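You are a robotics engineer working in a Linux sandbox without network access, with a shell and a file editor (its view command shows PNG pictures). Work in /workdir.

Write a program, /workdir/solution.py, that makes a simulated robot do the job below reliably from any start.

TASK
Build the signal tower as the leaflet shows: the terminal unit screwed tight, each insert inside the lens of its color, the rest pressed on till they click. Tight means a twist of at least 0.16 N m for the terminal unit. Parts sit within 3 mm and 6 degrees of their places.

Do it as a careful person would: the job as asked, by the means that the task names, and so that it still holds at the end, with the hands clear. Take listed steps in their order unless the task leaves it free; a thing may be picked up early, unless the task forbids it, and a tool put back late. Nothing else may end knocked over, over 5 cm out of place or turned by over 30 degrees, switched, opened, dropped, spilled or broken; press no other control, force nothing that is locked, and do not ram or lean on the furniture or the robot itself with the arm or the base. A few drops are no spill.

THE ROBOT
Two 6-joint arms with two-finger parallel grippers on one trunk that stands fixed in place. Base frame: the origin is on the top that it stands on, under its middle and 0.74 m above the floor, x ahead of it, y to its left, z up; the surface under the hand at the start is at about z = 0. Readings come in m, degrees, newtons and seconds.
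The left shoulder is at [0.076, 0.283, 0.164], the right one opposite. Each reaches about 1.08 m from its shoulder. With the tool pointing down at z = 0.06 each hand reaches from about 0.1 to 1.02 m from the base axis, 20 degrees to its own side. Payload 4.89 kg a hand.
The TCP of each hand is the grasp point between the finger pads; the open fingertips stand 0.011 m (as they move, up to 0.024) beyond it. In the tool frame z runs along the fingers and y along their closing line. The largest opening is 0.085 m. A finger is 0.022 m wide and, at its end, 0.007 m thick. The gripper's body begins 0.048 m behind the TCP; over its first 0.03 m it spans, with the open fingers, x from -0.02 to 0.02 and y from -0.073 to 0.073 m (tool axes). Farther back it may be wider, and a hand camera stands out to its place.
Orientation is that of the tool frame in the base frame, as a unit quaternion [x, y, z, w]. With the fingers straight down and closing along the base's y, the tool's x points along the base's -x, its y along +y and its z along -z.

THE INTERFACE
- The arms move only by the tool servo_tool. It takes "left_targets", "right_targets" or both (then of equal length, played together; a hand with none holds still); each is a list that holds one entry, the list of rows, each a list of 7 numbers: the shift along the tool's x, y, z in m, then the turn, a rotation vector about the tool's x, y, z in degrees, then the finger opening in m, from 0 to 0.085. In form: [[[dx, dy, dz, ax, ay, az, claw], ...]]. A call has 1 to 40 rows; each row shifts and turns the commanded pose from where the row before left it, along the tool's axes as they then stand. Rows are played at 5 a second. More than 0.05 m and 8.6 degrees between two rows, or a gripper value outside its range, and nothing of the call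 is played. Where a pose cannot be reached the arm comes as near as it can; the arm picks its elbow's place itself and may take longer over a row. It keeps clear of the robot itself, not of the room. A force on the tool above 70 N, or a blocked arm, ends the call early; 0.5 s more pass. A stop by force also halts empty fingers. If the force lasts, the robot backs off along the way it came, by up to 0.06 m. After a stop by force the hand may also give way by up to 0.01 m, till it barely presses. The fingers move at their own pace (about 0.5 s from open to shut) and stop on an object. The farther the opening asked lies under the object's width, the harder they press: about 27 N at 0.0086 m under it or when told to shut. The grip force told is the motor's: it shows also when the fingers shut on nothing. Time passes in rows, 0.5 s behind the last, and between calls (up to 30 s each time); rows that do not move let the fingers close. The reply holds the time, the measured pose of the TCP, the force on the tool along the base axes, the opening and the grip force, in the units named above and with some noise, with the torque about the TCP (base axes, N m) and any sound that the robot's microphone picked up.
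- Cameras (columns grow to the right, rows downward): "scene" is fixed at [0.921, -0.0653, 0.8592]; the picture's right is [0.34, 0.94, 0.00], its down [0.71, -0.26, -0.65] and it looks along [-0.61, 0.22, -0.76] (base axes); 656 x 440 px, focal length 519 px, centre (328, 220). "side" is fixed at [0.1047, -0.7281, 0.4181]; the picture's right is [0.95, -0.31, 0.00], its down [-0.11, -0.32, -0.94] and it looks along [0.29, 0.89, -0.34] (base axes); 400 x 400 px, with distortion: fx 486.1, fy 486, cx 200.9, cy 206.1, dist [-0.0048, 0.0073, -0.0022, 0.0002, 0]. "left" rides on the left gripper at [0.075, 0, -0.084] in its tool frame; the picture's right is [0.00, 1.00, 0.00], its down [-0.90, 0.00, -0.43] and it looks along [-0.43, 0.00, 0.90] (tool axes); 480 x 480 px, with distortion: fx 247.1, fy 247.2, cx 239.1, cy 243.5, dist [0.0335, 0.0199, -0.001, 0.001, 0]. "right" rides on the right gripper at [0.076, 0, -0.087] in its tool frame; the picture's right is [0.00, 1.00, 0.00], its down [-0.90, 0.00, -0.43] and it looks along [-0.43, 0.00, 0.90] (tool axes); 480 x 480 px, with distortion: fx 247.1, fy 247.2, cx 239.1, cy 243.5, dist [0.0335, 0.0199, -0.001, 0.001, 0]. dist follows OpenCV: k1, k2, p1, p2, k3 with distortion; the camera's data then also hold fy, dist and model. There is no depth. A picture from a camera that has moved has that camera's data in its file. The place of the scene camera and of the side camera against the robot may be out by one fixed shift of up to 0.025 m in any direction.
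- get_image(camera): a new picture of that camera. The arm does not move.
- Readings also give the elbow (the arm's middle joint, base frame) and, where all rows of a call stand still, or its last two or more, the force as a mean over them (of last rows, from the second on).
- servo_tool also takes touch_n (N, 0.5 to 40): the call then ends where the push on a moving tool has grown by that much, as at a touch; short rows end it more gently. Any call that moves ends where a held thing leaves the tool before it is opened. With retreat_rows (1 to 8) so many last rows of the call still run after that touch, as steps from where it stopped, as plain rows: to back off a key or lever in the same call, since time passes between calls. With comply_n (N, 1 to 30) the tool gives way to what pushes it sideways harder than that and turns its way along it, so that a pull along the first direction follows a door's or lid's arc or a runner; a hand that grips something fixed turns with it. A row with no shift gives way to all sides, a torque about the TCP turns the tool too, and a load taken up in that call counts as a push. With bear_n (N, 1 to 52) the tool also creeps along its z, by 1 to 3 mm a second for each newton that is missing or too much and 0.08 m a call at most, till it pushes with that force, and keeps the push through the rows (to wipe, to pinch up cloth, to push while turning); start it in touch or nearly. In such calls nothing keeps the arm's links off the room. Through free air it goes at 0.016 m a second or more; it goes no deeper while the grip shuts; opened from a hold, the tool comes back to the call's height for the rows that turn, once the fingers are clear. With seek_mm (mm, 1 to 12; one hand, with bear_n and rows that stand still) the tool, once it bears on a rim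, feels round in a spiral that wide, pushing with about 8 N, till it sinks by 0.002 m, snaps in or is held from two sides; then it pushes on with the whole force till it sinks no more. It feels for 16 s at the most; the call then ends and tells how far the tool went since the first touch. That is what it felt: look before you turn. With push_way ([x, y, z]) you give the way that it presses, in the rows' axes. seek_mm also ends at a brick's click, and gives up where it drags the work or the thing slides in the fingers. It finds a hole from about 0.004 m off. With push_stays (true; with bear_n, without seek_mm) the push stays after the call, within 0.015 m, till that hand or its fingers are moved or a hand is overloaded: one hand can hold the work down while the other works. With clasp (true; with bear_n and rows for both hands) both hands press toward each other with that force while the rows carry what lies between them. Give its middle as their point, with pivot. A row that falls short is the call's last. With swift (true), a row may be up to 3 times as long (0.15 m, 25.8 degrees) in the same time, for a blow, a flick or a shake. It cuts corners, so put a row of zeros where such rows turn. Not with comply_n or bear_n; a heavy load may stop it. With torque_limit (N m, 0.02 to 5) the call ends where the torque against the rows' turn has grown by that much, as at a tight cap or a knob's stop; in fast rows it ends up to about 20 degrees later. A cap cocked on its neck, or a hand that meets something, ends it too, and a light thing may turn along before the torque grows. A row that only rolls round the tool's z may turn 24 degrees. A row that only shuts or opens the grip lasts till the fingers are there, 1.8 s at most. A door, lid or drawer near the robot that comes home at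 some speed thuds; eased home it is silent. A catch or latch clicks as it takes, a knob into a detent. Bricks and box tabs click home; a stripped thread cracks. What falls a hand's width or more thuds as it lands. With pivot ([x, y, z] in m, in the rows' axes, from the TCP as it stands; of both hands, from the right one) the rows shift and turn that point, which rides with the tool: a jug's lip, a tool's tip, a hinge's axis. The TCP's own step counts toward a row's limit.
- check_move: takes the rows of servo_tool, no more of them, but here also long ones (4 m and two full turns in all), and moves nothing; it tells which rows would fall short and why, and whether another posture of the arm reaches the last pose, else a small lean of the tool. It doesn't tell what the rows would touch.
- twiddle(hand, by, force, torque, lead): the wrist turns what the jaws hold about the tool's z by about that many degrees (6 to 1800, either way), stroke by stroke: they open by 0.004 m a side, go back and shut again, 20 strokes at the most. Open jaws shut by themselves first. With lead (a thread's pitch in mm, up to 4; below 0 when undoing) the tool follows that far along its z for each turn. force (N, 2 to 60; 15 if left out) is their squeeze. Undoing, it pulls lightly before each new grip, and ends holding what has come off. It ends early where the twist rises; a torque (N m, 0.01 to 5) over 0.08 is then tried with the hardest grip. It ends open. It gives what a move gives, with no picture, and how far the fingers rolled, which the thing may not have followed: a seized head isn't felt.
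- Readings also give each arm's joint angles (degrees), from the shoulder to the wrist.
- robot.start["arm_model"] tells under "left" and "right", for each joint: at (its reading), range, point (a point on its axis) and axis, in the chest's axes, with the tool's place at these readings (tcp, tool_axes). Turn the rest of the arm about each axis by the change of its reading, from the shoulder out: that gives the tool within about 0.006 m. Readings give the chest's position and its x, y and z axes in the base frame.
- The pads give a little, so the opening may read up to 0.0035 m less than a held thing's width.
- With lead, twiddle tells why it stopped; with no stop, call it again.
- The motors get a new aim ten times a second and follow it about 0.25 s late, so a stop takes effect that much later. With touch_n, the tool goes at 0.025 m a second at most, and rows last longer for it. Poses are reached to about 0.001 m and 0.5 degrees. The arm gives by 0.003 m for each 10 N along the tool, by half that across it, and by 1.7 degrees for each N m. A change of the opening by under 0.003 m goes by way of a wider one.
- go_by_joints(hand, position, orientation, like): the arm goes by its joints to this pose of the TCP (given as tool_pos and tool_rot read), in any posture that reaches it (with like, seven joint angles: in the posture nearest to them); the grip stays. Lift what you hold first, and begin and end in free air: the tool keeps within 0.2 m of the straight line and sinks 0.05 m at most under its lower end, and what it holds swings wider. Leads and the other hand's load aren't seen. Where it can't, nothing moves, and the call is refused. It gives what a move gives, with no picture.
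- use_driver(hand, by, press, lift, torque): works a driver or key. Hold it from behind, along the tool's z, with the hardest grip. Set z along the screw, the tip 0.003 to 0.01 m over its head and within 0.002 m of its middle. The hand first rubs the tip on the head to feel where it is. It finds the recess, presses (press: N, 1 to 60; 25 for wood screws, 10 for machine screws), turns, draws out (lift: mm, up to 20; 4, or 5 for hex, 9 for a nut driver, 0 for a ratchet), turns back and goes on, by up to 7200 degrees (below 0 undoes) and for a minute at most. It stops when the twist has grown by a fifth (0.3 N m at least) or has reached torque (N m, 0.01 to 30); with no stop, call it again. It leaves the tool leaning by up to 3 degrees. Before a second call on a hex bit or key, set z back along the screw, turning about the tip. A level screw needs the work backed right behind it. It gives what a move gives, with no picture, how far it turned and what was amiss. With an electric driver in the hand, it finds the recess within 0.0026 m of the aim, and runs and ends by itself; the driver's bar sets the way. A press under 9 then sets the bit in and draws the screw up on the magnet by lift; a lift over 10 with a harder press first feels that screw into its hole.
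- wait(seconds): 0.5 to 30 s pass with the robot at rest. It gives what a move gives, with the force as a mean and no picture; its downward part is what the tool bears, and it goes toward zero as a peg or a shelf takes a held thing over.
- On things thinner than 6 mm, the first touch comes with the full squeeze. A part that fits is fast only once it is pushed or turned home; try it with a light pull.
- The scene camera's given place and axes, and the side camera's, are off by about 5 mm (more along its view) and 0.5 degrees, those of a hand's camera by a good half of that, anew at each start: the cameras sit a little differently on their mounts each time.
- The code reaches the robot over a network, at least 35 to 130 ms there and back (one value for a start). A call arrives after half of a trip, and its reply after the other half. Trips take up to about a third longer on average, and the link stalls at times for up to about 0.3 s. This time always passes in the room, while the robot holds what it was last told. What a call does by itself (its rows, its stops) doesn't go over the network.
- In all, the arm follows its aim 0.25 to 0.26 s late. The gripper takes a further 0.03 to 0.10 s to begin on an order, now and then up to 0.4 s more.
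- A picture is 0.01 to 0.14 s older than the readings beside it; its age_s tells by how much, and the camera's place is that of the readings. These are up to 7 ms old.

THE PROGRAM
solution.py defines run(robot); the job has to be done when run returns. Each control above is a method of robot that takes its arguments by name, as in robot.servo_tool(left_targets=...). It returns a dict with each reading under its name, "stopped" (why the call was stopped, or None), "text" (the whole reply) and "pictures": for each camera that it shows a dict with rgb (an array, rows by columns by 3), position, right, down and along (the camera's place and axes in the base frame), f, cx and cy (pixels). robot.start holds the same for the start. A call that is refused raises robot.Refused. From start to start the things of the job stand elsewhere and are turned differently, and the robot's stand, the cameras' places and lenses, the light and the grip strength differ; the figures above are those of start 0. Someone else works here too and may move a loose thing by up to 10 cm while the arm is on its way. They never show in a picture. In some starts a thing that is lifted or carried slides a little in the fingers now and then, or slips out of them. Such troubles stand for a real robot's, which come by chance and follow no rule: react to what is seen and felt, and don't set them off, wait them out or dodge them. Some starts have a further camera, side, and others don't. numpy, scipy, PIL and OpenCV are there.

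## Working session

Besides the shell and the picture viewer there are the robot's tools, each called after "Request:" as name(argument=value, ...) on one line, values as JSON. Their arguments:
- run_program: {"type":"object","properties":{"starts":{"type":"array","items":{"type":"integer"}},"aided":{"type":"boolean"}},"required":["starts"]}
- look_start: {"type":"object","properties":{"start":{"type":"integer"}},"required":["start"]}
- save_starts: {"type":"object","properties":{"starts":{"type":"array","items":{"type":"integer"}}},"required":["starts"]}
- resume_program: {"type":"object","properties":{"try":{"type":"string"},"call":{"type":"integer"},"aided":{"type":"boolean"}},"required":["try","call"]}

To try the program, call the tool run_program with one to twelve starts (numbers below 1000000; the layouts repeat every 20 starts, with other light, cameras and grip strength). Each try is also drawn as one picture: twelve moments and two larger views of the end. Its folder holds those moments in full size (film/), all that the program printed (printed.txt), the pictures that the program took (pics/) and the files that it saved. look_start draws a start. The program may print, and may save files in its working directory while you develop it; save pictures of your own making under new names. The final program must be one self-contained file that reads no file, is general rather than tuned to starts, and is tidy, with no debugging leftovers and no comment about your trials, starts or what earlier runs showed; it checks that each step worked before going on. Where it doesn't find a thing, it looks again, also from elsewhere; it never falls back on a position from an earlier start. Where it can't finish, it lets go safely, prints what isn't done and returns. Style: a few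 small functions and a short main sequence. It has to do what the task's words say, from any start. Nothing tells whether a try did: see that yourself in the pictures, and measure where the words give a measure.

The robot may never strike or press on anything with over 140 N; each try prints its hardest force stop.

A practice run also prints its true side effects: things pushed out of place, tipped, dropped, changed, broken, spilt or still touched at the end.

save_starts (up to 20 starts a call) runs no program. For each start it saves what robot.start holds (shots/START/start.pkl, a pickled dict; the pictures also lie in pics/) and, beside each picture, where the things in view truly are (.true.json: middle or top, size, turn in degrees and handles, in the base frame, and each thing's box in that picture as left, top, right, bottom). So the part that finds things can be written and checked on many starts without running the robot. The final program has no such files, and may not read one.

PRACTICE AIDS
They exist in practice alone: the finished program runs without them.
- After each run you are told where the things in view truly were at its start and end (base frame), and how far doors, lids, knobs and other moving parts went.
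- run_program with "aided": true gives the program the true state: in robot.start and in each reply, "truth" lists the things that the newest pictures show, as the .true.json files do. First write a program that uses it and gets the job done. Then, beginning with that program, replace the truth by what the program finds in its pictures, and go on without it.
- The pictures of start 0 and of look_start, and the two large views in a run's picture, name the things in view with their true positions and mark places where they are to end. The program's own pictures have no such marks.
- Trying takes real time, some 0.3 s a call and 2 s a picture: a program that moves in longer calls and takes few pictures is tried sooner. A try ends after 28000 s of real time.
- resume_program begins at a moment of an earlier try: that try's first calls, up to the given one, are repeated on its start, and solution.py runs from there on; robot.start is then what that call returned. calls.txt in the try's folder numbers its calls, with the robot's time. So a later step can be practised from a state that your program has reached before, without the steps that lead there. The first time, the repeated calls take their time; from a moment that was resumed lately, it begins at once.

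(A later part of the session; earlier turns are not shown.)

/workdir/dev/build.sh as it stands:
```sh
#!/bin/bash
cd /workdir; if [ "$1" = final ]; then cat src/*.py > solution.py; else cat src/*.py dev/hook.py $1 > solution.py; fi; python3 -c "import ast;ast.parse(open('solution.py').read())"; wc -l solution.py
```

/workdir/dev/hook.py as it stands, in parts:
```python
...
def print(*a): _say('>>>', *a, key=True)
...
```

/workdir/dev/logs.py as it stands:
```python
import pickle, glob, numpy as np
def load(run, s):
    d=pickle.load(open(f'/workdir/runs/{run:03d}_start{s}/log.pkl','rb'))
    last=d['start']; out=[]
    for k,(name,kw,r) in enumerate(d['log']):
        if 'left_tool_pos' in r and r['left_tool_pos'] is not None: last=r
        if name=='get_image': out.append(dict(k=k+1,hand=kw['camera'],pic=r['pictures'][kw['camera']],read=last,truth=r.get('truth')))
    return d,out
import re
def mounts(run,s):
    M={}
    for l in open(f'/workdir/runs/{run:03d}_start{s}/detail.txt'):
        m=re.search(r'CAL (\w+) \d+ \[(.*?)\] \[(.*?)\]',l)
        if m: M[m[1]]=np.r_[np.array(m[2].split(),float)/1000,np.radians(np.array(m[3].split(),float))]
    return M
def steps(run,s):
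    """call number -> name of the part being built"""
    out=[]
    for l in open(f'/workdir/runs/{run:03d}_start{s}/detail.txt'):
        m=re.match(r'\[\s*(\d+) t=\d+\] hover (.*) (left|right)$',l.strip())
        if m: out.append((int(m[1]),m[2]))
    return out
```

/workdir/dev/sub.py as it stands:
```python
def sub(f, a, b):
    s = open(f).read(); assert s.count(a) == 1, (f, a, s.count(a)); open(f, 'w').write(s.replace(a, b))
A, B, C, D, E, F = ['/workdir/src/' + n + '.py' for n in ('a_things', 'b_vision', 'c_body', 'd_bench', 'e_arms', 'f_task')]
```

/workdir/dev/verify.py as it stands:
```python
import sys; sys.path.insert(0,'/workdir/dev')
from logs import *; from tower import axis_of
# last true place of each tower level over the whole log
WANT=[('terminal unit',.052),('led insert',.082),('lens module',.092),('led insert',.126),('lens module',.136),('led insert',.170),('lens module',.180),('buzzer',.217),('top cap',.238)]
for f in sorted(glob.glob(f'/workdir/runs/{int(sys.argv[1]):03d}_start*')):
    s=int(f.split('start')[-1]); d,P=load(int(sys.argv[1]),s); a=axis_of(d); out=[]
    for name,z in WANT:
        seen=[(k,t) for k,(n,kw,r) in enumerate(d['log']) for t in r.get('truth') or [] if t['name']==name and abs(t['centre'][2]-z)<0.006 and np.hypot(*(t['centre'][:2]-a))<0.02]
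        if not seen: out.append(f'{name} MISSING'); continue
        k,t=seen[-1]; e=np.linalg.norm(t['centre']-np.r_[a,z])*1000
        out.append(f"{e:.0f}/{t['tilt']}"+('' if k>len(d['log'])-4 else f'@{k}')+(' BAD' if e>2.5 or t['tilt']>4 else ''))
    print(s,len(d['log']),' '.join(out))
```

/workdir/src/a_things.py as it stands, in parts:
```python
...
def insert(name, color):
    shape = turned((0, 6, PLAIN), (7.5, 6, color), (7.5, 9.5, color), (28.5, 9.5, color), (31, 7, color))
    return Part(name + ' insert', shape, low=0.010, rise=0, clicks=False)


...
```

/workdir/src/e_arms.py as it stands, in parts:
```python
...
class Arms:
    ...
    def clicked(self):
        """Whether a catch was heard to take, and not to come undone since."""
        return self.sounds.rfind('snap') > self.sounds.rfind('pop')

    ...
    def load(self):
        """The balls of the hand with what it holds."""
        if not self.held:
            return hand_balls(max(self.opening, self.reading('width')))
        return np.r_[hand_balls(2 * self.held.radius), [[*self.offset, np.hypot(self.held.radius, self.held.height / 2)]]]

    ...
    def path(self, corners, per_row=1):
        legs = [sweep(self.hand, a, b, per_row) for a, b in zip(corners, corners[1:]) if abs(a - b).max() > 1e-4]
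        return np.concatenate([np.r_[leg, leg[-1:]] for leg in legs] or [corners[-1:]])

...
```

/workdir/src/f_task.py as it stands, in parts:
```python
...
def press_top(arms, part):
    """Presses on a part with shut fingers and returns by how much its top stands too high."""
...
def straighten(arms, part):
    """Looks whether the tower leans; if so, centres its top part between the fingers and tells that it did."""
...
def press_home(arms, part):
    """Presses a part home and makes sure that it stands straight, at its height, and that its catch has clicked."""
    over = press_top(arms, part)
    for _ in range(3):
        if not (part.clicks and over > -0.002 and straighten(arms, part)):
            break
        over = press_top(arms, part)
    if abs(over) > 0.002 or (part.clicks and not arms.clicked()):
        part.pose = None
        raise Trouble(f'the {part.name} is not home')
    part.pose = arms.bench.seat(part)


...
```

Request:
run_program(starts=[208,203,8,206,209,210], aided=true)

```text
start 208: the program ran to its end; ended at 1390 s after 774 calls; force stops 0; side effects: st top is still touched; picture: runs/037_start208/film.png
truly, at the start (base frame, m): led insert middle [0.025, 0.269, 0.016], turned -28.0 degrees; led insert middle [0.172, 0.145, 0.016], turned 29.0 degrees; led insert middle [0.328, 0.082, 0.016], turned -131.0 degrees; terminal unit middle [0.104, -0.101, 0.022], turned -38.0 degrees; lens module middle [0.125, -0.247, 0.026], turned 65.0 degrees; lens module middle [0.449, -0.236, 0.026], turned -11.0 degrees; lens module middle [0.272, -0.138, 0.026], turned 36.0 degrees; buzzer middle [0.316, 0.459, 0.019], turned 132.0 degrees; top cap middle [0.346, -0.43, 0.01], turned 150.0 degrees; leaflet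 middle [0.552, 0.304, 0.133], turned -80.0 degrees; lamp stand middle [0.33, 0.29, 0.006], turned -90.0 degrees
truly, at the end (base frame, m): led insert middle [0.26, 0.0, 0.082], turned -59.0 degrees; led insert middle [0.26, 0.001, 0.126], turned 29.0 degrees; led insert middle [0.26, 0.0, 0.17], turned -146.0 degrees; terminal unit middle [0.26, 0.0, 0.052], turned -7.0 degrees; lens module middle [0.26, 0.0, 0.092], turned 95.0 degrees; lens module middle [0.26, 0.0, 0.136], turned -11.0 degrees; lens module middle [0.26, 0.001, 0.18], turned 51.0 degrees; buzzer middle [0.259, 0.002, 0.245], turned 117.0 degrees; top cap middle [0.259, 0.002, 0.266], turned -144.0 degrees; lamp stand middle [0.33, 0.29, 0.006], turned -90.0 degrees
[309 t=607] heard pop
[324 t=632] heard pop
[339 t=658] heard pop
[354 t=683] heard pop
[369 t=710] heard pop
[378 t=727] ODD 5 0.3 snap [array([1.2, 1.9, 1. ]), 1, array([  1.2,   1.9, -21. ]), 1]
[384 t=736] heard pop
[393 t=753] ODD 6 0.2 snap [array([-0.8,  0.9,  1. ]), 1, array([ -0.8,   0.9, -21. ]), 1]
[398 t=759] heard pop
[408 t=778] ODD 7 1.4 snap [array([ 1.2, -0.1,  2. ]), 0, array([  1.2,   0.9, -21. ]), 0]
[414 t=787] heard pop
[429 t=812] heard pop
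[444 t=839] heard pop
[459 t=864] heard pop
[474 t=888] heard pop
[489 t=914] heard pop
[504 t=940] heard pop
[519 t=964] heard pop
[534 t=989] heard pop
[549 t=1014] heard pop
[564 t=1039] heard pop
[579 t=1064] heard pop
[594 t=1089] heard pop
[609 t=1114] heard pop
[624 t=1138] heard pop
[639 t=1162] heard pop
[654 t=1188] heard pop
[669 t=1214] heard pop
[684 t=1239] heard pop
[699 t=1263] heard pop
[714 t=1288] heard pop
[729 t=1313] heard pop
[744 t=1339] heard pop
[759 t=1364] heard pop
[773 t=1387] heard pop
[774 t=1390] pull failed [array([-0.8,  1.9, 28. ]), 1, array([-0.8,  1.9,  7. ]), 1]
[774 t=1390] 32
[774 t=1390] cpu 68.7

start 203: the program ran to its end; ended at 602 s after 322 calls; force stops 0; side effects: st top is still touched; picture: runs/037_start203/film.png
truly, at the start (base frame, m): led insert middle [0.324, 0.145, 0.016], turned -176.0 degrees; led insert middle [0.226, -0.024, 0.016], turned 20.0 degrees; led insert middle [0.435, -0.024, 0.016], turned 9.0 degrees; terminal unit middle [0.352, -0.152, 0.022], turned -8.0 degrees; lens module middle [0.476, -0.188, 0.026], turned 46.0 degrees; lens module middle [0.439, -0.395, 0.026], turned -172.0 degrees; lens module middle [0.364, 0.076, 0.026], turned 2.0 degrees; buzzer middle [0.181, 0.233, 0.019], turned 32.0 degrees; top cap middle [0.074, -0.194, 0.01], turned -178.0 degrees; leaflet middle [0.609, 0.286, 0.133], turned -92.0 degrees; lamp stand middle [0.38, 0.24, 0.006], turned -90.0 degrees
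truly, at the end (base frame, m): led insert middle [0.31, -0.05, 0.082], turned 168.0 degrees; led insert middle [0.31, -0.05, 0.126], turned 5.0 degrees; led insert middle [0.31, -0.05, 0.17], turned 9.0 degrees; terminal unit middle [0.31, -0.05, 0.052], turned -14.0 degrees; lens module middle [0.31, -0.05, 0.092], turned 77.0 degrees; lens module middle [0.31, -0.05, 0.136], turned -112.0 degrees; lens module middle [0.31, -0.05, 0.18], turned 1.0 degrees; buzzer middle [0.311, -0.05, 0.243], turned 2.0 degrees; top cap middle [0.311, -0.05, 0.265], turned 179.0 degrees; lamp stand middle [0.38, 0.24, 0.006], turned -90.0 degrees
[307 t=577] heard pop
[322 t=602] heard pop
[322 t=602] pull failed [array([ 0.6, -0.3, 27. ]), 1, array([ 0.6, -0.3,  5. ]), 1]
[322 t=602] 2
[322 t=602] cpu 73.0

start 8: the program ran to its end; ended at 782 s after 402 calls; force stops 0; side effects: st top is still touched; picture: runs/037_start8/film.png
truly, at the start (base frame, m): led insert middle [0.025, 0.269, 0.016], turned -28.0 degrees; led insert middle [0.172, 0.145, 0.016], turned 29.0 degrees; led insert middle [0.328, 0.082, 0.016], turned -131.0 degrees; terminal unit middle [0.104, -0.101, 0.022], turned -38.0 degrees; lens module middle [0.125, -0.247, 0.026], turned 65.0 degrees; lens module middle [0.449, -0.236, 0.026], turned -11.0 degrees; lens module middle [0.272, -0.138, 0.026], turned 36.0 degrees; buzzer middle [0.316, 0.459, 0.019], turned 132.0 degrees; top cap middle [0.346, -0.43, 0.01], turned 150.0 degrees; leaflet middle [0.552, 0.304, 0.133], turned -80.0 degrees; lamp stand middle [0.33, 0.29, 0.006], turned -90.0 degrees
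truly, at the end (base frame, m): led insert middle [0.261, 0.0, 0.082], turned -58.0 degrees; led insert middle [0.26, 0.0, 0.126], turned 30.0 degrees; led insert middle [0.26, 0.0, 0.17], turned -145.0 degrees; terminal unit middle [0.26, 0.0, 0.052], turned -49.0 degrees; lens module middle [0.26, 0.0, 0.092], turned 95.0 degrees; lens module middle [0.26, 0.0, 0.136], turned -11.0 degrees; lens module middle [0.26, 0.0, 0.18], turned 52.0 degrees; buzzer middle [0.261, 0.0, 0.244], turned 117.0 degrees; top cap middle [0.26, 0.0, 0.266], turned -132.0 degrees; lamp stand middle [0.33, 0.29, 0.006], turned -90.0 degrees
[271 t=564] SETDOWN buzzer right
[290 t=593] heard thud
[292 t=596] SEARCH  right
[312 t=625] SETDOWN buzzer right
[371 t=728] heard pop
[387 t=756] heard pop
[401 t=780] heard pop
[402 t=782] pull failed [array([ 0.1, -0.1, 28. ]), 0, array([ 1.1, -0.1,  6. ]), 0]
[402 t=782] 3
[402 t=782] cpu 76.8

start 206: the program ran to its end; ended at 930 s after 509 calls; force stops 0; side effects: st top is still touched; picture: runs/037_start206/film.png
truly, at the start (base frame, m): led insert middle [0.088, 0.197, 0.016], turned 100.0 degrees; led insert middle [0.195, 0.13, 0.016], turned -62.0 degrees; led insert middle [0.366, 0.07, 0.016], turned -111.0 degrees; terminal unit middle [0.269, -0.051, 0.022], turned -93.0 degrees; lens module middle [0.168, -0.016, 0.026], turned 72.0 degrees; lens module middle [0.347, -0.2, 0.026], turned 43.0 degrees; lens module middle [0.427, -0.033, 0.026], turned 166.0 degrees; buzzer middle [0.253, 0.263, 0.019], turned 109.0 degrees; top cap middle [0.167, -0.111, 0.01], turned 71.0 degrees; leaflet middle [0.571, 0.334, 0.133], turned -74.0 degrees; lamp stand middle [0.33, 0.34, 0.006], turned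 -90.0 degrees
truly, at the end (base frame, m): led insert middle [0.26, 0.05, 0.082], turned 70.0 degrees; led insert middle [0.259, 0.05, 0.126], turned -77.0 degrees; led insert middle [0.26, 0.05, 0.17], turned -111.0 degrees; terminal unit middle [0.26, 0.05, 0.052], turned -46.0 degrees; lens module middle [0.26, 0.05, 0.092], turned 72.0 degrees; lens module middle [0.26, 0.05, 0.136], turned 74.0 degrees; lens module middle [0.26, 0.05, 0.18], turned -178.0 degrees; buzzer middle [0.26, 0.05, 0.243], turned 94.0 degrees; top cap middle [0.26, 0.05, 0.265], turned 80.0 degrees; lamp stand middle [0.33, 0.34, 0.006], turned -90.0 degrees
[314 t=596] heard pop
[329 t=622] heard pop
[344 t=647] heard pop
[359 t=673] heard pop
[373 t=697] heard pop
[389 t=726] heard pop
[404 t=752] heard pop
[419 t=777] heard pop
[434 t=803] heard pop
[449 t=829] heard pop
[464 t=855] heard pop
[479 t=880] heard pop
[494 t=905] heard pop
[508 t=928] heard pop
[509 t=930] pull failed [array([ 0.7,  0.2, 27. ]), 1, array([0.7, 0.2, 5. ]), 1]
[509 t=930] 14
[509 t=930] cpu 78.6

start 209: the program crashed; ended at 573 s after 291 calls; force stops 0; side effects: none; picture: runs/037_start209/film.png
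truly, at the start (base frame, m): led insert middle [0.307, 0.036, 0.01], turned 10.0 degrees; led insert middle [0.381, 0.2, 0.016], turned 155.0 degrees; led insert middle [0.45, 0.083, 0.016], turned 90.0 degrees; terminal unit middle [0.241, -0.109, 0.022], turned -51.0 degrees; lens module middle [0.299, 0.221, 0.026], turned 6.0 degrees; lens module middle [0.381, -0.065, 0.026], turned -77.0 degrees; lens module middle [0.501, -0.095, 0.026], turned -21.0 degrees; buzzer middle [0.511, 0.139, 0.019], turned 101.0 degrees; top cap middle [0.369, -0.24, 0.01], turned 157.0 degrees; leaflet middle [0.565, 0.412, 0.133], turned -89.0 degrees; lamp stand middle [0.33, 0.39, 0.006], turned -90.0 degrees
truly, at the end (base frame, m): led insert middle [0.261, 0.1, 0.082], turned 71.0 degrees; led insert middle [0.26, 0.1, 0.126], turned 155.0 degrees; led insert middle [0.26, 0.1, 0.17], turned 105.0 degrees; terminal unit middle [0.26, 0.1, 0.052], turned -37.0 degrees; lens module middle [0.26, 0.1, 0.092], turned 5.0 degrees; lens module middle [0.26, 0.1, 0.136], turned -44.0 degrees; lens module middle [0.26, 0.1, 0.18], turned 11.0 degrees; buzzer middle [0.26, 0.1, 0.217], turned 116.0 degrees; top cap middle [0.35, -0.058, 0.01], turned 171.0 degrees
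))
                            ~~~~~^^^^^^^^^^^^^^^^^^^^^^^^^^^^^^^^^^^^^^^^^^^^^^^^^^^^^^^^^^^^^^^
  File "solution.py", line 947, in carry
    if arms.hover(poses[k]):
       ~~~~~~~~~~^^^^^^^^^^
  File "solution.py", line 729, in hover
    return self.travel(raised(pose, HOVER), then=column(pose, 10))
           ~~~~~~~~~~~^^^^^^^^^^^^^^^^^^^^^^^^^^^^^^^^^^^^^^^^^^^^
  File "solution.py", line 723, in travel
    self.follow(poses)
    ~~~~~~~~~~~^^^^^^^
  File "solution.py", line 641, in follow
    stopped = self.play(self.rows(poses[first:first + 40]))
  File "solution.py", line 637, in play
    return self.note(self.robot.servo_tool(**{self.hand + '_targets': [rows]}, **options))
           ~~~~~~~~~^^^^^^^^^^^^^^^^^^^^^^^^^^^^^^^^^^^^^^^^^^^^^^^^^^^^^^^^^^^^^^^^^^^^^^
  File "solution.py", line 619, in note
    raise Trouble(f'the {part.name} slipped out of the fingers')
<run_path>.Trouble: the top cap slipped out of the fingers

[290 t=572] heard thud
[291 t=573] cpu 70.0
Traceback (most recent call last):
  File "solution.py", line 1229, in run
    try: (globals().get('_experiment') or _run)(_Spy(robot))
         ~~~~~~~~~~~~~~~~~~~~~~~~~~~~~~~~~~~~~~^^^^^^^^^^^^^
  File "solution.py", line 1249, in _experiment
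    pose = arms.carrying_to(carry(arms, [rest + [0, 0, 0, yaw, 0] for yaw in range(0, 360, 15)]))
                            ~~~~~^^^^^^^^^^^^^^^^^^^^^^^^^^^^^^^^^^^^^^^^^^^^^^^^^^^^^^^^^^^^^^^
  File "solution.py", line 947, in carry
    if arms.hover(poses[k]):
       ~~~~~~~~~~^^^^^^^^^^
  File "solution.py", line 729, in hover
    return self.travel(raised(pose, HOVER), then=column(pose, 10))
           ~~~~~~~~~~~^^^^^^^^^^^^^^^^^^^^^^^^^^^^^^^^^^^^^^^^^^^^
  File "solution.py", line 723, in travel
    self.follow(poses)
    ~~~~~~~~~~~^^^^^^^
  File "solution.py", line 641, in follow
    stopped = self.play(self.rows(poses[first:first + 40]))
  File "solution.py", line 637, in play
    return self.note(self.robot.servo_tool(**{self.hand + '_targets': [rows]}, **options))
           ~~~~~~~~~^^^^^^^^^^^^^^^^^^^^^^^^^^^^^^^^^^^^^^^^^^^^^^^^^^^^^^^^^^^^^^^^^^^^^^
  File "solution.py", line 619, in note
    raise Trouble(f'the {part.name} slipped out of the fingers')
<run_path>.Trouble: the top cap slipped out of the fingers

start 210: the program ran to its end; ended at 563 s after 301 calls; force stops 0; side effects: st top is still touched; picture: runs/037_start210/film.png
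truly, at the start (base frame, m): led insert middle [0.334, -0.008, 0.016], turned 79.0 degrees; led insert middle [0.291, 0.091, 0.016], turned 95.0 degrees; led insert middle [0.461, 0.142, 0.016], turned 0.0 degrees; terminal unit middle [0.141, 0.283, 0.022], turned -176.0 degrees; lens module middle [0.266, -0.202, 0.026], turned -165.0 degrees; lens module middle [0.361, -0.208, 0.026], turned 91.0 degrees; lens module middle [0.355, 0.107, 0.026], turned -80.0 degrees; buzzer middle [0.109, -0.019, 0.019], turned -117.0 degrees; top cap middle [0.362, -0.094, 0.01], turned 165.0 degrees; leaflet middle [0.626, 0.151, 0.133], turned -87.0 degrees; lamp stand middle [0.33, 0.29, 0.006], turned -90.0 degrees
truly, at the end (base frame, m): led insert middle [0.26, -0.001, 0.082], turned 79.0 degrees; led insert middle [0.26, 0.0, 0.126], turned 95.0 degrees; led insert middle [0.26, 0.0, 0.17], turned 1.0 degrees; terminal unit middle [0.26, 0.0, 0.052], turned 157.0 degrees; lens module middle [0.26, 0.0, 0.092], turned -136.0 degrees; lens module middle [0.26, 0.0, 0.136], turned 122.0 degrees; lens module middle [0.26, 0.0, 0.18], turned -80.0 degrees; buzzer middle [0.26, 0.001, 0.244], turned -132.0 degrees; top cap middle [0.26, 0.001, 0.266], turned 177.0 degrees; lamp stand middle [0.33, 0.29, 0.006], turned -90.0 degrees; leaflet middle [0.626, 0.151, 0.133], turned -87.0 degrees
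[300 t=561] heard pop
[301 t=563] pull failed [array([-0.3,  1. , 28. ]), 0, array([-0.3,  1. ,  6. ]), 0]
[301 t=563] 1
[301 t=563] cpu 67.5
```

```bash
cd /workdir; python3 - <<'EOF'
import pickle, numpy as np
np.set_printoptions(suppress=True, linewidth=200)
o=pickle.load(open('runs/037_start208/exp.pkl','rb'))
for n in (4,5,6,7,8):
    S,over,snd,r=o[n]; print(n,round(over*1000,1),snd,round(r*1000,1))
    for k,s in enumerate(S): print('   ', ['pre','layon','release','lineup','press','up'][k], round(s[0]-S[k-1][0],1) if k else '', s[1], round(s[2]*1000,1), s[3], s[4], s[5], s[6], s[7])
import glob
A=[]
for f in glob.glob('runs/037_*/exp.pkl'):
    A+=[(round(x[1]*1000,1), int(x[0][-1][4][2]), round(x[0][4][0]-x[0][3][0],1)) for x in pickle.load(open(f,'rb'))]
print(sorted(A))
EOF
grep -n "^\[40[0-9]\|^\[41[0-4]" runs/037_start208/detail.txt | cut -c1-260
```

```text
4 0.2 snap 1.5
    pre  None 278.1 [-0.2, -0.4, -0.6] [ 1.2 -0.1 27. ] 1 [  1.2  -0.1 -21. ] 0
    layon 6.0 None 252.7 [-0.3, 0.0, 0.4] [1.2 0.9 2. ] 1 [  1.2  -0.1 -21. ] 0
    release 1.0 None 252.6 [0.4, -0.2, 0.3] [1.2 0.9 2. ] 0 [  1.2  -0.1 -21. ] 0
    lineup 5.0 None 291.3 [0.7, 0.2, 0.4] [1.2 0.9 2. ] 0 [  1.2  -0.1 -21. ] 0
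    press 3.5 snap 272.2 [0.3, -0.3, 0.9] [ 0.2 -0.1  0. ] 0 [  0.2  -0.1 -21. ] 0
    up 0.8 None 292.2 [-0.8, -0.4, -0.1] [ 0.2 -0.1  0. ] 0 [  0.2  -0.1 -21. ] 0
5 0.3 snap 1.1
    pre  None 279.6 [0.3, 0.0, -0.1] [ 1.2  1.9 26. ] 0 [  0.2  -0.1 -21. ] 0
    layon 6.1 None 255.0 [-1.5, -0.8, 0.9] [1.2 1.9 2. ] 1 [  1.2   0.9 -21. ] 1
    release 1.0 None 254.9 [-0.6, 1.0, -0.3] [1.2 1.9 2. ] 1 [  1.2   0.9 -21. ] 1
    lineup 5.0 None 290.2 [0.6, -0.5, -0.8] [1.2 1.9 2. ] 1 [  1.2   0.9 -21. ] 1
    press 3.7 snap 272.3 [1.1, 0.3, 2.4] [1.2 1.9 1. ] 1 [  1.2   1.9 -21. ] 1
    up 0.8 None 291.0 [-0.2, 0.1, -1.0] [1.2 1.9 1. ] 1 [  1.2   1.9 -21. ] 1
6 0.2 snap 1.6
    pre  None 279.4 [0.2, 0.1, -0.5] [-0.8  0.9 27. ] 1 [  1.2   1.9 -21. ] 1
    layon 6.3 None 254.5 [0.5, 0.1, 0.8] [-0.8  1.9  2. ] 1 [ -0.8   0.9 -21. ] 1
    release 1.0 None 254.4 [0.4, -1.1, 0.0] [-0.8  1.9  2. ] 1 [ -0.8   0.9 -21. ] 1
    lineup 4.9 None 290.8 [0.6, 0.0, -0.2] [-0.8  1.9  2. ] 1 [ -0.8   0.9 -21. ] 1
    press 3.7 snap 272.2 [0.0, 0.6, 2.3] [-0.8  0.9  0. ] 1 [ -0.8   0.9 -21. ] 1
    up 0.8 None 291.3 [0.3, 0.7, 0.5] [-0.8  0.9  1. ] 1 [ -0.8   0.9 -21. ] 1
7 1.4 snap 0.5
    pre  None 277.4 [0.2, 0.3, -0.2] [ 0.2  0.9 26. ] 1 [  0.2   0.9 -21. ] 1
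    layon 5.4 None 256.0 [0.0, -0.1, -0.3] [1.2 0.9 5. ] 1 [  0.2   0.9 -21. ] 0
    release 1.0 None 256.0 [0.8, 0.4, 0.2] [0.2 0.9 2. ] 0 [  0.2   0.9 -21. ] 0
    lineup 4.8 None 290.2 [-0.8, -0.5, 0.1] [0.2 0.9 2. ] 0 [  0.2   0.9 -21. ] 0
    press 3.7 snap 273.4 [0.2, -0.7, 1.4] [1.2 0.9 2. ] 0 [  1.2   0.9 -21. ] 0
    up 0.8 None 290.8 [0.1, -0.3, -0.6] [ 1.2 -0.1  2. ] 0 [  1.2   0.9 -21. ] 0
8 0.1 snap 0.2
    pre  None 278.9 [-0.9, -0.7, -0.7] [ 0.2 -0.1 28. ] 0 [  1.2  -0.1 -21. ] 0
    layon 6.1 None 253.0 [-0.6, 0.2, 0.3] [1.2 0.9 2. ] 0 [  1.2  -0.1 -21. ] 0
    release 1.0 None 252.9 [-0.4, -0.4, 0.6] [1.2 0.9 2. ] 0 [  1.2  -0.1 -21. ] 0
    lineup 4.8 None 289.6 [-0.3, -0.8, 0.1] [1.2 0.9 2. ] 0 [  1.2  -0.1 -21. ] 0
    press 3.5 snap 272.1 [-0.4, 0.2, 1.5] [0.2 0.9 0. ] 0 [  0.2   0.9 -21. ] 0
    up 0.8 None 291.7 [-1.4, 1.0, 0.2] [0.2 0.9 0. ] 0 [  0.2  -0.1 -21. ] 0
[(np.float64(-0.1), 0, 3.5), (np.float64(-0.1), 0, 3.7), (np.float64(0.0), 0, 3.5), (np.float64(0.0), 0, 3.6), (np.float64(0.0), 0, 3.6), (np.float64(0.0), 0, 3.6), (np.float64(0.0), 0, 3.6), (np.float64(0.0), 0, 3.6), (np.float64(0.0), 0, 3.6), (np.float64(0.0), 0, 3.7), (np.float64(0.0), 0, 3.7), (np.float64(0.0), 0, 3.7), (np.float64(0.0), 0, 3.7), (np.float64(0.0), 0, 3.7), (np.float64(0.0), 0, 3.8), (np.float64(0.0), 0, 3.8), (np.float64(0.0), 0, 3.8), (np.float64(0.1), 0, 3.4), (np.float64(0.1), 0, 3.4), (np.float64(0.1), 0, 3.5), (np.float64(0.1), 0, 3.5), (np.float64(0.1), 0, 3.5), (np.float64(0.1), 0, 3.5), (np.float64(0.1), 0, 3.5), (np.float64(0.1), 0, 3.5), (np.float64(0.1), 0, 3.5), (np.float64(0.1), 0, 3.6), (np.float64(0.1), 0, 3.6), (np.float64(0.1), 0, 3.6), (np.float64(0.1), 0, 3.6), (np.float64(0.1), 0, 3.6), (np.float64(0.1), 0, 3.7), (np.float64(0.1), 0, 3.7), (np.float64(0.1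), 0, 3.7), (np.float64(0.1), 0, 3.7), (np.float64(0.1), 0, 3.7), (np.float64(0.2), 0, 3.4), (np.float64(0.2), 0, 3.5), (np.float64(0.2), 0, 3.5), (np.float64(0.2), 0, 3.5), (np.float64(0.2), 0, 3.5), (np.float64(0.2), 0, 3.6), (np.float64(0.2), 0, 3.7), (np.float64(0.2), 0, 3.7), (np.float64(0.2), 0, 3.7), (np.float64(0.2), 0, 3.7), (np.float64(0.2), 0, 3.7), (np.float64(0.2), 1, 3.7), (np.float64(0.3), 0, 3.4), (np.float64(0.3), 0, 3.6), (np.float64(0.3), 1, 3.7), (np.float64(1.4), 2, 3.7)]
142:[400 t=762] servo_tool {'touch_n': 3} [259.4, 0.4, 277.4] F [0.2, 0.3, -0.2] w 0.054 []
143:[401 t=768] servo_tool {'touch_n': 3} [260.5, -0.1, 256.0] F [0.0, -0.1, -0.3] w 0.054 ['stopped in row 24 (right hand): TOUCH']
144:[407 t=777] servo_tool {'touch_n': 20} [259.9, -0.8, 273.4] F [0.2, -0.7, 1.4] w 0.0001 ['heard: snap', 'stopped in row 16 (right hand): TOUCH']
145:[408 t=778] ODD 7 1.4 snap [array([ 1.2, -0.1,  2. ]), 0, array([  1.2,   0.9, -21. ]), 0]
146:[414 t=787] servo_tool {} [259.9, -1.1, 281.1] F [0.4, 0.2, -0.4] w 0.054 ['heard: pop']
147:[414 t=787] heard pop
```

```bash
cd /workdir; cat > tmp/e3.py <<'EOF'
import sys; sys.path.insert(0,'dev')
from sub import *
sub(F, '''    for _ in range(3):
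        if not (part.clicks and over > -0.002 and straighten(arms, part)):
            break
        over = press_top(arms, part)
    if abs(over) > 0.002 or (part.clicks and not arms.clicked()):
''', '''    for _ in range(3):
        if not (part.clicks and over > -0.002 and (straighten(arms, part) or over > 0.001)):
            break
        over = press_top(arms, part)
    if abs(over) > 0.0025 or (part.clicks and not arms.clicked()):
''')
EOF
python3 tmp/e3.py; rm -rf runs/00[1-9]_start*/log.pkl; df -h /workdir | tail -1; dev/build.sh
```

```text
/dev/vda        252G  9.3G   72G  12% /
1234 solution.py
```

Request:
run_program(starts=[212,213,214,215,216,217,218,219,220,221,222,225], aided=true)

```text
start 212: the program ran to its end; ended at 601 s after 316 calls; force stops 0; side effects: none; picture: runs/038_start212/film.png
truly, at the start (base frame, m): led insert middle [0.345, 0.033, 0.016], turned 29.0 degrees; led insert middle [0.253, 0.236, 0.016], turned 71.0 degrees; led insert middle [0.303, 0.176, 0.024], turned -164.0 degrees; terminal unit middle [0.456, 0.32, 0.022], turned -36.0 degrees; lens module middle [0.193, 0.151, 0.026], turned -57.0 degrees; lens module middle [0.582, 0.002, 0.026], turned 146.0 degrees; lens module middle [0.528, 0.124, 0.026], turned 105.0 degrees; buzzer middle [0.243, 0.364, 0.019], turned 1.0 degrees; top cap middle [0.345, -0.235, 0.01], turned -16.0 degrees; leaflet middle [0.632, 0.415, 0.133], turned -83.0 degrees; lamp stand middle [0.38, 0.44, 0.006], turned -90.0 degrees
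truly, at the end (base frame, m): led insert middle [0.31, 0.15, 0.082], turned 45.0 degrees; led insert middle [0.31, 0.15, 0.126], turned 55.0 degrees; led insert middle [0.31, 0.15, 0.17], turned -164.0 degrees; terminal unit middle [0.31, 0.15, 0.052], turned -63.0 degrees; lens module middle [0.31, 0.15, 0.092], turned -72.0 degrees; lens module middle [0.31, 0.15, 0.136], turned 176.0 degrees; lens module middle [0.31, 0.15, 0.18], turned 119.0 degrees; buzzer middle [0.31, 0.15, 0.217], turned -13.0 degrees; top cap middle [0.31, 0.15, 0.238], turned 29.0 degrees
[ 81 t=141] SETDOWN red insert right
[313 t=596] >>> The signal tower is built.
[316 t=601] cpu 84.4

start 213: the program ran to its end; ended at 599 s after 302 calls; force stops 0; side effects: none; picture: runs/038_start213/film.png
truly, at the start (base frame, m): led insert middle [0.274, 0.158, 0.016], turned 100.0 degrees; led insert middle [0.313, 0.178, 0.016], turned 68.0 degrees; led insert middle [0.294, 0.31, 0.016], turned -124.0 degrees; terminal unit middle [0.142, 0.14, 0.022], turned -137.0 degrees; lens module middle [0.035, -0.155, 0.026], turned 135.0 degrees; lens module middle [0.027, -0.247, 0.026], turned 84.0 degrees; lens module middle [0.248, 0.045, 0.026], turned 152.0 degrees; buzzer middle [0.099, 0.248, 0.019], turned -49.0 degrees; top cap middle [0.241, -0.209, 0.01], turned -127.0 degrees; leaflet middle [0.484, 0.281, 0.133], turned -93.0 degrees; lamp stand middle [0.23, 0.29, 0.006], turned -90.0 degrees
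truly, at the end (base frame, m): led insert middle [0.16, 0.0, 0.082], turned 99.0 degrees; led insert middle [0.16, 0.0, 0.126], turned 71.0 degrees; led insert middle [0.16, 0.0, 0.17], turned -127.0 degrees; terminal unit middle [0.16, 0.0, 0.052], turned -121.0 degrees; lens module middle [0.16, 0.0, 0.092], turned 140.0 degrees; lens module middle [0.16, 0.0, 0.136], turned 119.0 degrees; lens module middle [0.16, 0.0, 0.18], turned 153.0 degrees; buzzer middle [0.16, 0.0, 0.217], turned -66.0 degrees; top cap middle [0.16, 0.0, 0.238], turned -99.0 degrees
[299 t=595] >>> The signal tower is built.
[302 t=599] cpu 80.0

start 214: the program ran to its end; ended at 610 s after 304 calls; force stops 0; side effects: none; picture: runs/038_start214/film.png
truly, at the start (base frame, m): led insert middle [0.212, -0.027, 0.016], turned 50.0 degrees; led insert middle [0.32, 0.212, 0.016], turned 94.0 degrees; led insert middle [0.482, 0.264, 0.016], turned -19.0 degrees; terminal unit middle [0.397, 0.154, 0.022], turned 145.0 degrees; lens module middle [0.276, -0.361, 0.026], turned 49.0 degrees; lens module middle [0.406, -0.089, 0.026], turned 175.0 degrees; lens module middle [0.399, -0.32, 0.026], turned 36.0 degrees; buzzer middle [0.227, 0.154, 0.019], turned -79.0 degrees; top cap middle [0.241, -0.242, 0.01], turned -116.0 degrees; leaflet middle [0.645, 0.233, 0.133], turned -86.0 degrees
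truly, at the end (base frame, m): led insert middle [0.31, 0.05, 0.082], turned 51.0 degrees; led insert middle [0.31, 0.049, 0.126], turned 64.0 degrees; led insert middle [0.309, 0.05, 0.17], turned -49.0 degrees; terminal unit middle [0.31, 0.05, 0.052], turned 149.0 degrees; lens module middle [0.31, 0.05, 0.092], turned 82.0 degrees; lens module middle [0.31, 0.05, 0.136], turned 174.0 degrees; lens module middle [0.31, 0.05, 0.18], turned 53.0 degrees; buzzer middle [0.31, 0.05, 0.217], turned -80.0 degrees; top cap middle [0.31, 0.05, 0.238], turned -87.0 degrees; lamp stand middle [0.38, 0.34, 0.006], turned -90.0 degrees; leaflet middle [0.645, 0.233, 0.133], turned -86.0 degrees
[301 t=606] >>> The signal tower is built.
[304 t=610] cpu 78.1

start 215: the program ran to its end; ended at 676 s after 326 calls; force stops 0; side effects: none; picture: runs/038_start215/film.png
truly, at the start (base frame, m): led insert middle [0.434, 0.218, 0.016], turned 152.0 degrees; led insert middle [0.404, 0.548, 0.016], turned -101.0 degrees; led insert middle [0.192, 0.224, 0.016], turned 52.0 degrees; terminal unit middle [0.466, 0.093, 0.022], turned 79.0 degrees; lens module middle [0.48, -0.196, 0.026], turned 28.0 degrees; lens module middle [0.184, -0.149, 0.026], turned 80.0 degrees; lens module middle [0.232, -0.006, 0.026], turned -117.0 degrees; buzzer middle [0.181, 0.36, 0.019], turned 117.0 degrees; top cap middle [0.516, -0.093, 0.01], turned -119.0 degrees; leaflet middle [0.568, 0.497, 0.133], turned -85.0 degrees; lamp stand middle [0.38, 0.44, 0.006], turned -90.0 degrees
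truly, at the end (base frame, m): led insert middle [0.31, 0.149, 0.082], turned 151.0 degrees; led insert middle [0.31, 0.149, 0.126], turned -160.0 degrees; led insert middle [0.31, 0.15, 0.17], turned 37.0 degrees; terminal unit middle [0.31, 0.15, 0.052], turned 126.0 degrees; lens module middle [0.31, 0.15, 0.092], turned 72.0 degrees; lens module middle [0.31, 0.15, 0.136], turned 126.0 degrees; lens module middle [0.31, 0.15, 0.18], turned -117.0 degrees; buzzer middle [0.31, 0.15, 0.217], turned 42.0 degrees; top cap middle [0.31, 0.15, 0.238], turned -102.0 degrees; lamp stand middle [0.38, 0.44, 0.006], turned -90.0 degrees; leaflet middle [0.568, 0.497, 0.133], turned -85.0 degrees
[283 t=613] STACK buzzer seen [-0.7 -1.5] q 0.90 (-0.6,-0.7,217|0) [0, 0, 0, 0, 0]
[323 t=673] >>> The signal tower is built.
[326 t=676] cpu 73.6

start 216: the program ran to its end; ended at 666 s after 345 calls; force stops 0; side effects: none; picture: runs/038_start216/film.png
truly, at the start (base frame, m): led insert middle [0.35, -0.153, 0.016], turned -143.0 degrees; led insert middle [0.277, 0.017, 0.016], turned 143.0 degrees; led insert middle [0.34, 0.323, 0.016], turned -60.0 degrees; terminal unit middle [0.264, 0.327, 0.022], turned 39.0 degrees; lens module middle [0.269, -0.532, 0.026], turned 134.0 degrees; lens module middle [0.209, -0.257, 0.026], turned -176.0 degrees; lens module middle [0.4, -0.269, 0.026], turned 168.0 degrees; buzzer middle [0.212, 0.195, 0.019], turned 69.0 degrees; top cap middle [0.224, -0.371, 0.01], turned -176.0 degrees; leaflet middle [0.516, 0.162, 0.133], turned -89.0 degrees; lamp stand middle [0.33, 0.19, 0.006], turned -90.0 degrees
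truly, at the end (base frame, m): led insert middle [0.259, -0.1, 0.082], turned -127.0 degrees; led insert middle [0.26, -0.1, 0.126], turned 128.0 degrees; led insert middle [0.26, -0.1, 0.17], turned -120.0 degrees; terminal unit middle [0.26, -0.1, 0.052], turned 15.0 degrees; lens module middle [0.26, -0.1, 0.092], turned -122.0 degrees; lens module middle [0.26, -0.1, 0.136], turned -161.0 degrees; lens module middle [0.26, -0.1, 0.18], turned 169.0 degrees; buzzer middle [0.26, -0.1, 0.217], turned 44.0 degrees; top cap middle [0.26, -0.1, 0.24], turned -161.0 degrees; leaflet middle [0.516, 0.162, 0.133], turned -89.0 degrees; lamp stand middle [0.33, 0.19, 0.006], turned -90.0 degrees
[259 t=534] >>> the buzzer slipped out of the fingers; trying again
[260 t=536] SEARCH  left
[342 t=660] >>> The signal tower is built.
[345 t=666] cpu 83.0

start 217: the program ran to its end; ended at 606 s after 313 calls; force stops 0; side effects: none; picture: runs/038_start217/film.png
truly, at the start (base frame, m): led insert middle [0.317, 0.262, 0.016], turned 77.0 degrees; led insert middle [0.228, 0.255, 0.016], turned -42.0 degrees; led insert middle [0.476, 0.147, 0.016], turned -68.0 degrees; terminal unit middle [0.473, 0.292, 0.022], turned -175.0 degrees; lens module middle [0.267, -0.166, 0.026], turned -28.0 degrees; lens module middle [0.441, -0.081, 0.026], turned 68.0 degrees; lens module middle [0.156, -0.008, 0.026], turned -93.0 degrees; buzzer middle [0.408, 0.041, 0.019], turned 58.0 degrees; top cap middle [0.509, -0.213, 0.01], turned -81.0 degrees; leaflet middle [0.652, 0.291, 0.133], turned -94.0 degrees; lamp stand middle [0.38, 0.34, 0.006], turned -90.0 degrees
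truly, at the end (base frame, m): led insert middle [0.31, 0.05, 0.082], turned 62.0 degrees; led insert middle [0.31, 0.05, 0.126], turned -56.0 degrees; led insert middle [0.311, 0.05, 0.17], turned -68.0 degrees; terminal unit middle [0.31, 0.05, 0.052], turned -172.0 degrees; lens module middle [0.31, 0.05, 0.092], turned -15.0 degrees; lens module middle [0.31, 0.05, 0.136], turned 81.0 degrees; lens module middle [0.31, 0.05, 0.18], turned -108.0 degrees; buzzer middle [0.31, 0.05, 0.217], turned 72.0 degrees; top cap middle [0.31, 0.05, 0.238], turned -38.0 degrees
[132 t=311] >>> the green lens is not between the fingers; trying again
[136 t=318] >>> the green lens is not as it was; trying again
[310 t=602] >>> The signal tower is built.
[313 t=606] cpu 82.2

start 218: the program ran to its end; ended at 702 s after 336 calls; force stops 0; side effects: none; picture: runs/038_start218/film.png
truly, at the start (base frame, m): led insert middle [0.274, 0.322, 0.016], turned -108.0 degrees; led insert middle [0.179, 0.211, 0.016], turned -40.0 degrees; led insert middle [0.372, -0.098, 0.016], turned -160.0 degrees; terminal unit middle [0.108, -0.007, 0.022], turned 175.0 degrees; lens module middle [0.158, -0.248, 0.026], turned -62.0 degrees; lens module middle [0.288, -0.566, 0.026], turned -84.0 degrees; lens module middle [0.264, -0.284, 0.026], turned -29.0 degrees; buzzer middle [0.34, -0.018, 0.019], turned 128.0 degrees; top cap middle [0.408, -0.357, 0.01], turned -130.0 degrees; leaflet middle [0.516, 0.061, 0.133], turned -90.0 degrees; lamp stand middle [0.33, 0.19, 0.006], turned -90.0 degrees
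truly, at the end (base frame, m): led insert middle [0.26, -0.1, 0.082], turned -138.0 degrees; led insert middle [0.26, -0.1, 0.126], turned -70.0 degrees; led insert middle [0.26, -0.1, 0.17], turned -143.0 degrees; terminal unit middle [0.26, -0.1, 0.052], turned 133.0 degrees; lens module middle [0.26, -0.1, 0.092], turned -49.0 degrees; lens module middle [0.26, -0.1, 0.136], turned 19.0 degrees; lens module middle [0.26, -0.1, 0.18], turned -12.0 degrees; buzzer middle [0.26, -0.1, 0.217], turned 113.0 degrees; top cap middle [0.26, -0.1, 0.238], turned -81.0 degrees
[248 t=560] >>> the red lens does not go into its place; trying again
[249 t=561] SETDOWN red lens left
[333 t=699] >>> The signal tower is built.
[336 t=702] cpu 85.8

start 219: the program ran to its end; ended at 560 s after 301 calls; force stops 0; side effects: none; picture: runs/038_start219/film.png
truly, at the start (base frame, m): led insert middle [0.409, 0.064, 0.016], turned 73.0 degrees; led insert middle [0.256, 0.302, 0.016], turned 131.0 degrees; led insert middle [0.467, 0.252, 0.016], turned 23.0 degrees; terminal unit middle [0.385, -0.055, 0.022], turned 161.0 degrees; lens module middle [0.294, -0.091, 0.026], turned -40.0 degrees; lens module middle [0.332, 0.169, 0.026], turned 156.0 degrees; lens module middle [0.15, -0.31, 0.026], turned 119.0 degrees; buzzer middle [0.174, 0.219, 0.019], turned 20.0 degrees; top cap middle [0.37, -0.223, 0.01], turned 87.0 degrees; leaflet middle [0.67, 0.189, 0.133], turned -94.0 degrees; lamp stand middle [0.38, 0.34, 0.006], turned -90.0 degrees
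truly, at the end (base frame, m): led insert middle [0.31, 0.05, 0.082], turned 73.0 degrees; led insert middle [0.31, 0.05, 0.126], turned 117.0 degrees; led insert middle [0.31, 0.05, 0.17], turned 23.0 degrees; terminal unit middle [0.31, 0.05, 0.052], turned 178.0 degrees; lens module middle [0.31, 0.05, 0.092], turned -24.0 degrees; lens module middle [0.31, 0.05, 0.136], turned 155.0 degrees; lens module middle [0.31, 0.05, 0.18], turned 179.0 degrees; buzzer middle [0.31, 0.05, 0.217], turned 4.0 degrees; top cap middle [0.31, 0.05, 0.238], turned 117.0 degrees
[298 t=556] >>> The signal tower is built.
[301 t=560] cpu 70.8

start 220: the program ran to its end; ended at 564 s after 299 calls; force stops 0; side effects: none; picture: runs/038_start220/film.png
truly, at the start (base frame, m): led insert middle [0.435, 0.139, 0.016], turned 86.0 degrees; led insert middle [0.392, 0.283, 0.016], turned -23.0 degrees; led insert middle [0.345, 0.268, 0.016], turned -13.0 degrees; terminal unit middle [0.137, 0.122, 0.022], turned -35.0 degrees; lens module middle [0.434, -0.265, 0.026], turned -169.0 degrees; lens module middle [0.338, -0.165, 0.026], turned 75.0 degrees; lens module middle [0.412, 0.212, 0.026], turned 38.0 degrees; buzzer middle [0.265, 0.322, 0.019], turned -108.0 degrees; top cap middle [0.323, 0.027, 0.01], turned -7.0 degrees; leaflet middle [0.569, 0.498, 0.133], turned -78.0 degrees; lamp stand middle [0.38, 0.44, 0.006], turned -90.0 degrees
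truly, at the end (base frame, m): led insert middle [0.309, 0.15, 0.082], turned 100.0 degrees; led insert middle [0.31, 0.15, 0.126], turned -22.0 degrees; led insert middle [0.31, 0.15, 0.17], turned -13.0 degrees; terminal unit middle [0.31, 0.15, 0.052], turned -18.0 degrees; lens module middle [0.31, 0.15, 0.092], turned -124.0 degrees; lens module middle [0.31, 0.15, 0.136], turned 104.0 degrees; lens module middle [0.31, 0.15, 0.18], turned 40.0 degrees; buzzer middle [0.31, 0.15, 0.217], turned -124.0 degrees; top cap middle [0.31, 0.15, 0.238], turned 8.0 degrees
[296 t=560] >>> The signal tower is built.
[299 t=564] cpu 73.7

start 221: the program ran to its end; ended at 612 s after 305 calls; force stops 0; side effects: none; picture: runs/038_start221/film.png
truly, at the start (base frame, m): led insert middle [0.262, -0.115, 0.016], turned -2.0 degrees; led insert middle [0.257, 0.269, 0.016], turned -162.0 degrees; led insert middle [0.019, 0.251, 0.016], turned 77.0 degrees; terminal unit middle [0.307, 0.091, 0.022], turned 112.0 degrees; lens module middle [0.174, -0.097, 0.026], turned -168.0 degrees; lens module middle [0.307, -0.17, 0.026], turned -4.0 degrees; lens module middle [0.216, -0.406, 0.026], turned 8.0 degrees; buzzer middle [0.138, 0.154, 0.019], turned -29.0 degrees; top cap middle [0.496, -0.172, 0.01], turned -175.0 degrees; leaflet middle [0.478, 0.32, 0.133], turned -90.0 degrees; lamp stand middle [0.33, 0.29, 0.006], turned -90.0 degrees
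truly, at the end (base frame, m): led insert middle [0.259, 0.0, 0.082], turned 14.0 degrees; led insert middle [0.261, 0.0, 0.17], turned 47.0 degrees; terminal unit middle [0.26, 0.0, 0.052], turned 116.0 degrees; lens module middle [0.26, 0.0, 0.092], turned -168.0 degrees; lens module middle [0.26, 0.0, 0.136], turned 26.0 degrees; lens module middle [0.26, 0.0, 0.18], turned 114.0 degrees; buzzer middle [0.26, 0.0, 0.217], turned -34.0 degrees; top cap middle [0.26, 0.0, 0.238], turned -176.0 degrees; leaflet middle [0.478, 0.32, 0.133], turned -90.0 degrees; lamp stand middle [0.33, 0.29, 0.006], turned -90.0 degrees
[302 t=608] >>> The signal tower is built.
[305 t=612] cpu 73.9

start 222: the program ran to its end; ended at 752 s after 376 calls; force stops 0; side effects: none; picture: runs/038_start222/film.png
truly, at the start (base frame, m): led insert middle [0.412, 0.259, 0.016], turned 92.0 degrees; led insert middle [0.228, 0.345, 0.016], turned -141.0 degrees; led insert middle [0.248, 0.048, 0.016], turned -134.0 degrees; terminal unit middle [0.389, -0.01, 0.022], turned 57.0 degrees; lens module middle [0.399, -0.314, 0.026], turned -89.0 degrees; lens module middle [0.158, -0.124, 0.026], turned -55.0 degrees; lens module middle [0.163, -0.229, 0.026], turned 68.0 degrees; buzzer middle [0.067, 0.225, 0.019], turned 80.0 degrees; top cap middle [0.316, -0.269, 0.01], turned -89.0 degrees; leaflet middle [0.582, 0.124, 0.133], turned -96.0 degrees; lamp stand middle [0.33, 0.24, 0.006], turned -90.0 degrees
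truly, at the end (base frame, m): led insert middle [0.26, -0.05, 0.082], turned 77.0 degrees; led insert middle [0.261, -0.05, 0.17], turned -147.0 degrees; terminal unit middle [0.26, -0.05, 0.052], turned 29.0 degrees; lens module middle [0.26, -0.05, 0.092], turned -45.0 degrees; lens module middle [0.26, -0.05, 0.136], turned 3.0 degrees; lens module middle [0.26, -0.05, 0.18], turned 86.0 degrees; buzzer middle [0.26, -0.05, 0.217], turned 51.0 degrees; top cap middle [0.261, -0.05, 0.238], turned -43.0 degrees
[187 t=413] >>> the amber lens slipped out of the fingers; trying again
[188 t=414] SEARCH  right
[203 t=455] >>> the amber lens is not as it was; trying again
[204 t=458] SEARCH  left
[224 t=490] SETDOWN amber lens left
[304 t=625] STACK red lens seen [ 0.9 -1.2] q 0.81 (0.8,0.2,180|0) [0, 0, 0, 0]
[373 t=748] >>> The signal tower is built.
[376 t=752] cpu 92.9

start 225: the program ran to its end; ended at 644 s after 316 calls; force stops 0; side effects: none; picture: runs/038_start225/film.png
truly, at the start (base frame, m): led insert middle [0.229, 0.103, 0.016], turned 45.0 degrees; led insert middle [0.191, 0.339, 0.016], turned -136.0 degrees; led insert middle [0.224, 0.419, 0.016], turned 34.0 degrees; terminal unit middle [0.154, 0.215, 0.022], turned -113.0 degrees; lens module middle [0.356, -0.31, 0.026], turned -148.0 degrees; lens module middle [0.057, -0.097, 0.026], turned 153.0 degrees; lens module middle [0.284, -0.146, 0.026], turned -70.0 degrees; buzzer middle [0.111, 0.032, 0.019], turned 76.0 degrees; top cap middle [0.136, -0.31, 0.01], turned -107.0 degrees; leaflet middle [0.539, 0.169, 0.133], turned -81.0 degrees
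truly, at the end (base frame, m): led insert middle [0.21, 0.0, 0.082], turned 46.0 degrees; led insert middle [0.21, 0.0, 0.126], turned 164.0 degrees; led insert middle [0.211, 0.0, 0.17], turned -40.0 degrees; terminal unit middle [0.21, 0.0, 0.052], turned -97.0 degrees; lens module middle [0.21, 0.0, 0.092], turned -87.0 degrees; lens module middle [0.21, 0.0, 0.136], turned 137.0 degrees; lens module middle [0.211, 0.0, 0.18], turned -72.0 degrees; buzzer middle [0.211, 0.0, 0.217], turned 91.0 degrees; top cap middle [0.211, 0.001, 0.238], turned -47.0 degrees
[287 t=590] >>> the top cap is not between the fingers; trying again
[313 t=639] >>> The signal tower is built.
[316 t=644] cpu 79.0
```

```bash
cd /workdir; python3 dev/verify.py 38; tail -22 runs/038_start216/detail.txt | cut -c1-230
```

```text
212 316 0/0 0/0 0/0 0/0 0/0 0/0 0/0 0/0 0/0
213 302 0/0 0/0 0/0 0/0 0/0 0/0 0/0 0/0 0/0
214 304 0/0 0/0 0/0 1/0 0/0 1/0 0/0 0/0 0/0
215 326 0/0 1/0 0/0 1/0 0/0 0/0 0/0 0/0 0/0
216 345 0/0 1/0 0/0 0/0 0/0 0/0 0/0 0/0 2/0
217 313 0/0 0/0 0/0 0/0 0/0 1/0 0/0 0/0 0/0
218 336 0/0 0/0 0/0 0/0 0/0 0/0 0/0 0/0 0/0
219 301 0/0 0/0 0/0 0/0 0/0 0/0 0/0 0/0 0/0
220 299 0/0 1/0 0/0 0/0 0/0 0/0 0/0 0/0 0/0
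221 305 0/0 1/0 0/0 0/0 0/0 1/0 0/0 0/0 0/0
222 376 0/0 0/0 0/0 1/0 0/0 1/0 0/0 0/0 1/0
225 316 0/0 0/0 0/0 0/0 0/0 1/0 1/0 1/0 1/0
[294 t=590] STACK buzzer seen [0.6 0.8] q 0.55 (0.1,0.5,217|0) [0, 0, 0, 0, 0]
[294 t=590] === PUT ON top cap  left
[294 t=590] hover top cap  left
[296 t=594]   hover -> left [  0.2306  -0.3707   0.0264 195.      30.    ]
[300 t=599] servo_tool {'touch_n': 5} [232.0, -369.5, 25.1] F [-0.2, -0.1, 0.0] w 0.0773 []
[304 t=603] servo_tool {'touch_n': 15} [230.4, -369.5, 39.7] F [-0.2, -1.2, 0.3] w 0.0531 []
[309 t=612] servo_tool {'touch_n': 3} [266.5, -97.5, 282.3] F [0.0, -0.3, -0.2] w 0.0531 []
[310 t=617] servo_tool {'touch_n': 3} [266.4, -97.3, 257.3] F [0.3, 0.9, 1.1] w 0.0531 ['stopped in row 26 (left hand): TOUCH']
[311 t=618] servo_tool {} [265.4, -97.1, 257.3] F [0.9, 0.8, 0.0] w 0.0767 ['heard: snap']
[311 t=618] top top cap  left
[316 t=627] servo_tool {'touch_n': 20} [260.1, -100.5, 273.2] F [0.2, 1.2, 1.3] w 0.0 ['stopped in row 15 (left hand): TOUCH']
[319 t=629] STACK top cap seen [0.4 0.2] q 0.96 (0.1,0.5,240|0) [0, 0, 0, 0, 0, 0]
[319 t=629] top top cap  left
[324 t=638] servo_tool {'touch_n': 20} [260.3, -101.3, 273.3] F [0.4, -0.2, 2.0] w 0.0003 ['stopped in row 15 (left hand): TOUCH']
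[327 t=640] STACK top cap seen [0.4 0.3] q 0.96 (0.1,0.5,240|0) [0, 0, 0, 0, 0, 0]
[327 t=640] top top cap  left
[332 t=648] servo_tool {'touch_n': 20} [259.8, -100.3, 273.2] F [-0.5, 0.3, 2.3] w 0.0 ['stopped in row 15 (left hand): TOUCH']
[335 t=650] STACK top cap seen [0.1 0.2] q 0.95 (0.1,0.5,240|0) [0, 0, 0, 0, 0, 0]
[335 t=650] top top cap  left
[340 t=659] servo_tool {'touch_n': 20} [260.0, -100.9, 273.3] F [0.3, 0.0, 2.2] w 0.0001 ['stopped in row 14 (left hand): TOUCH']
[342 t=660] >>> The signal tower is built.
[345 t=666] cpu 83.0
```

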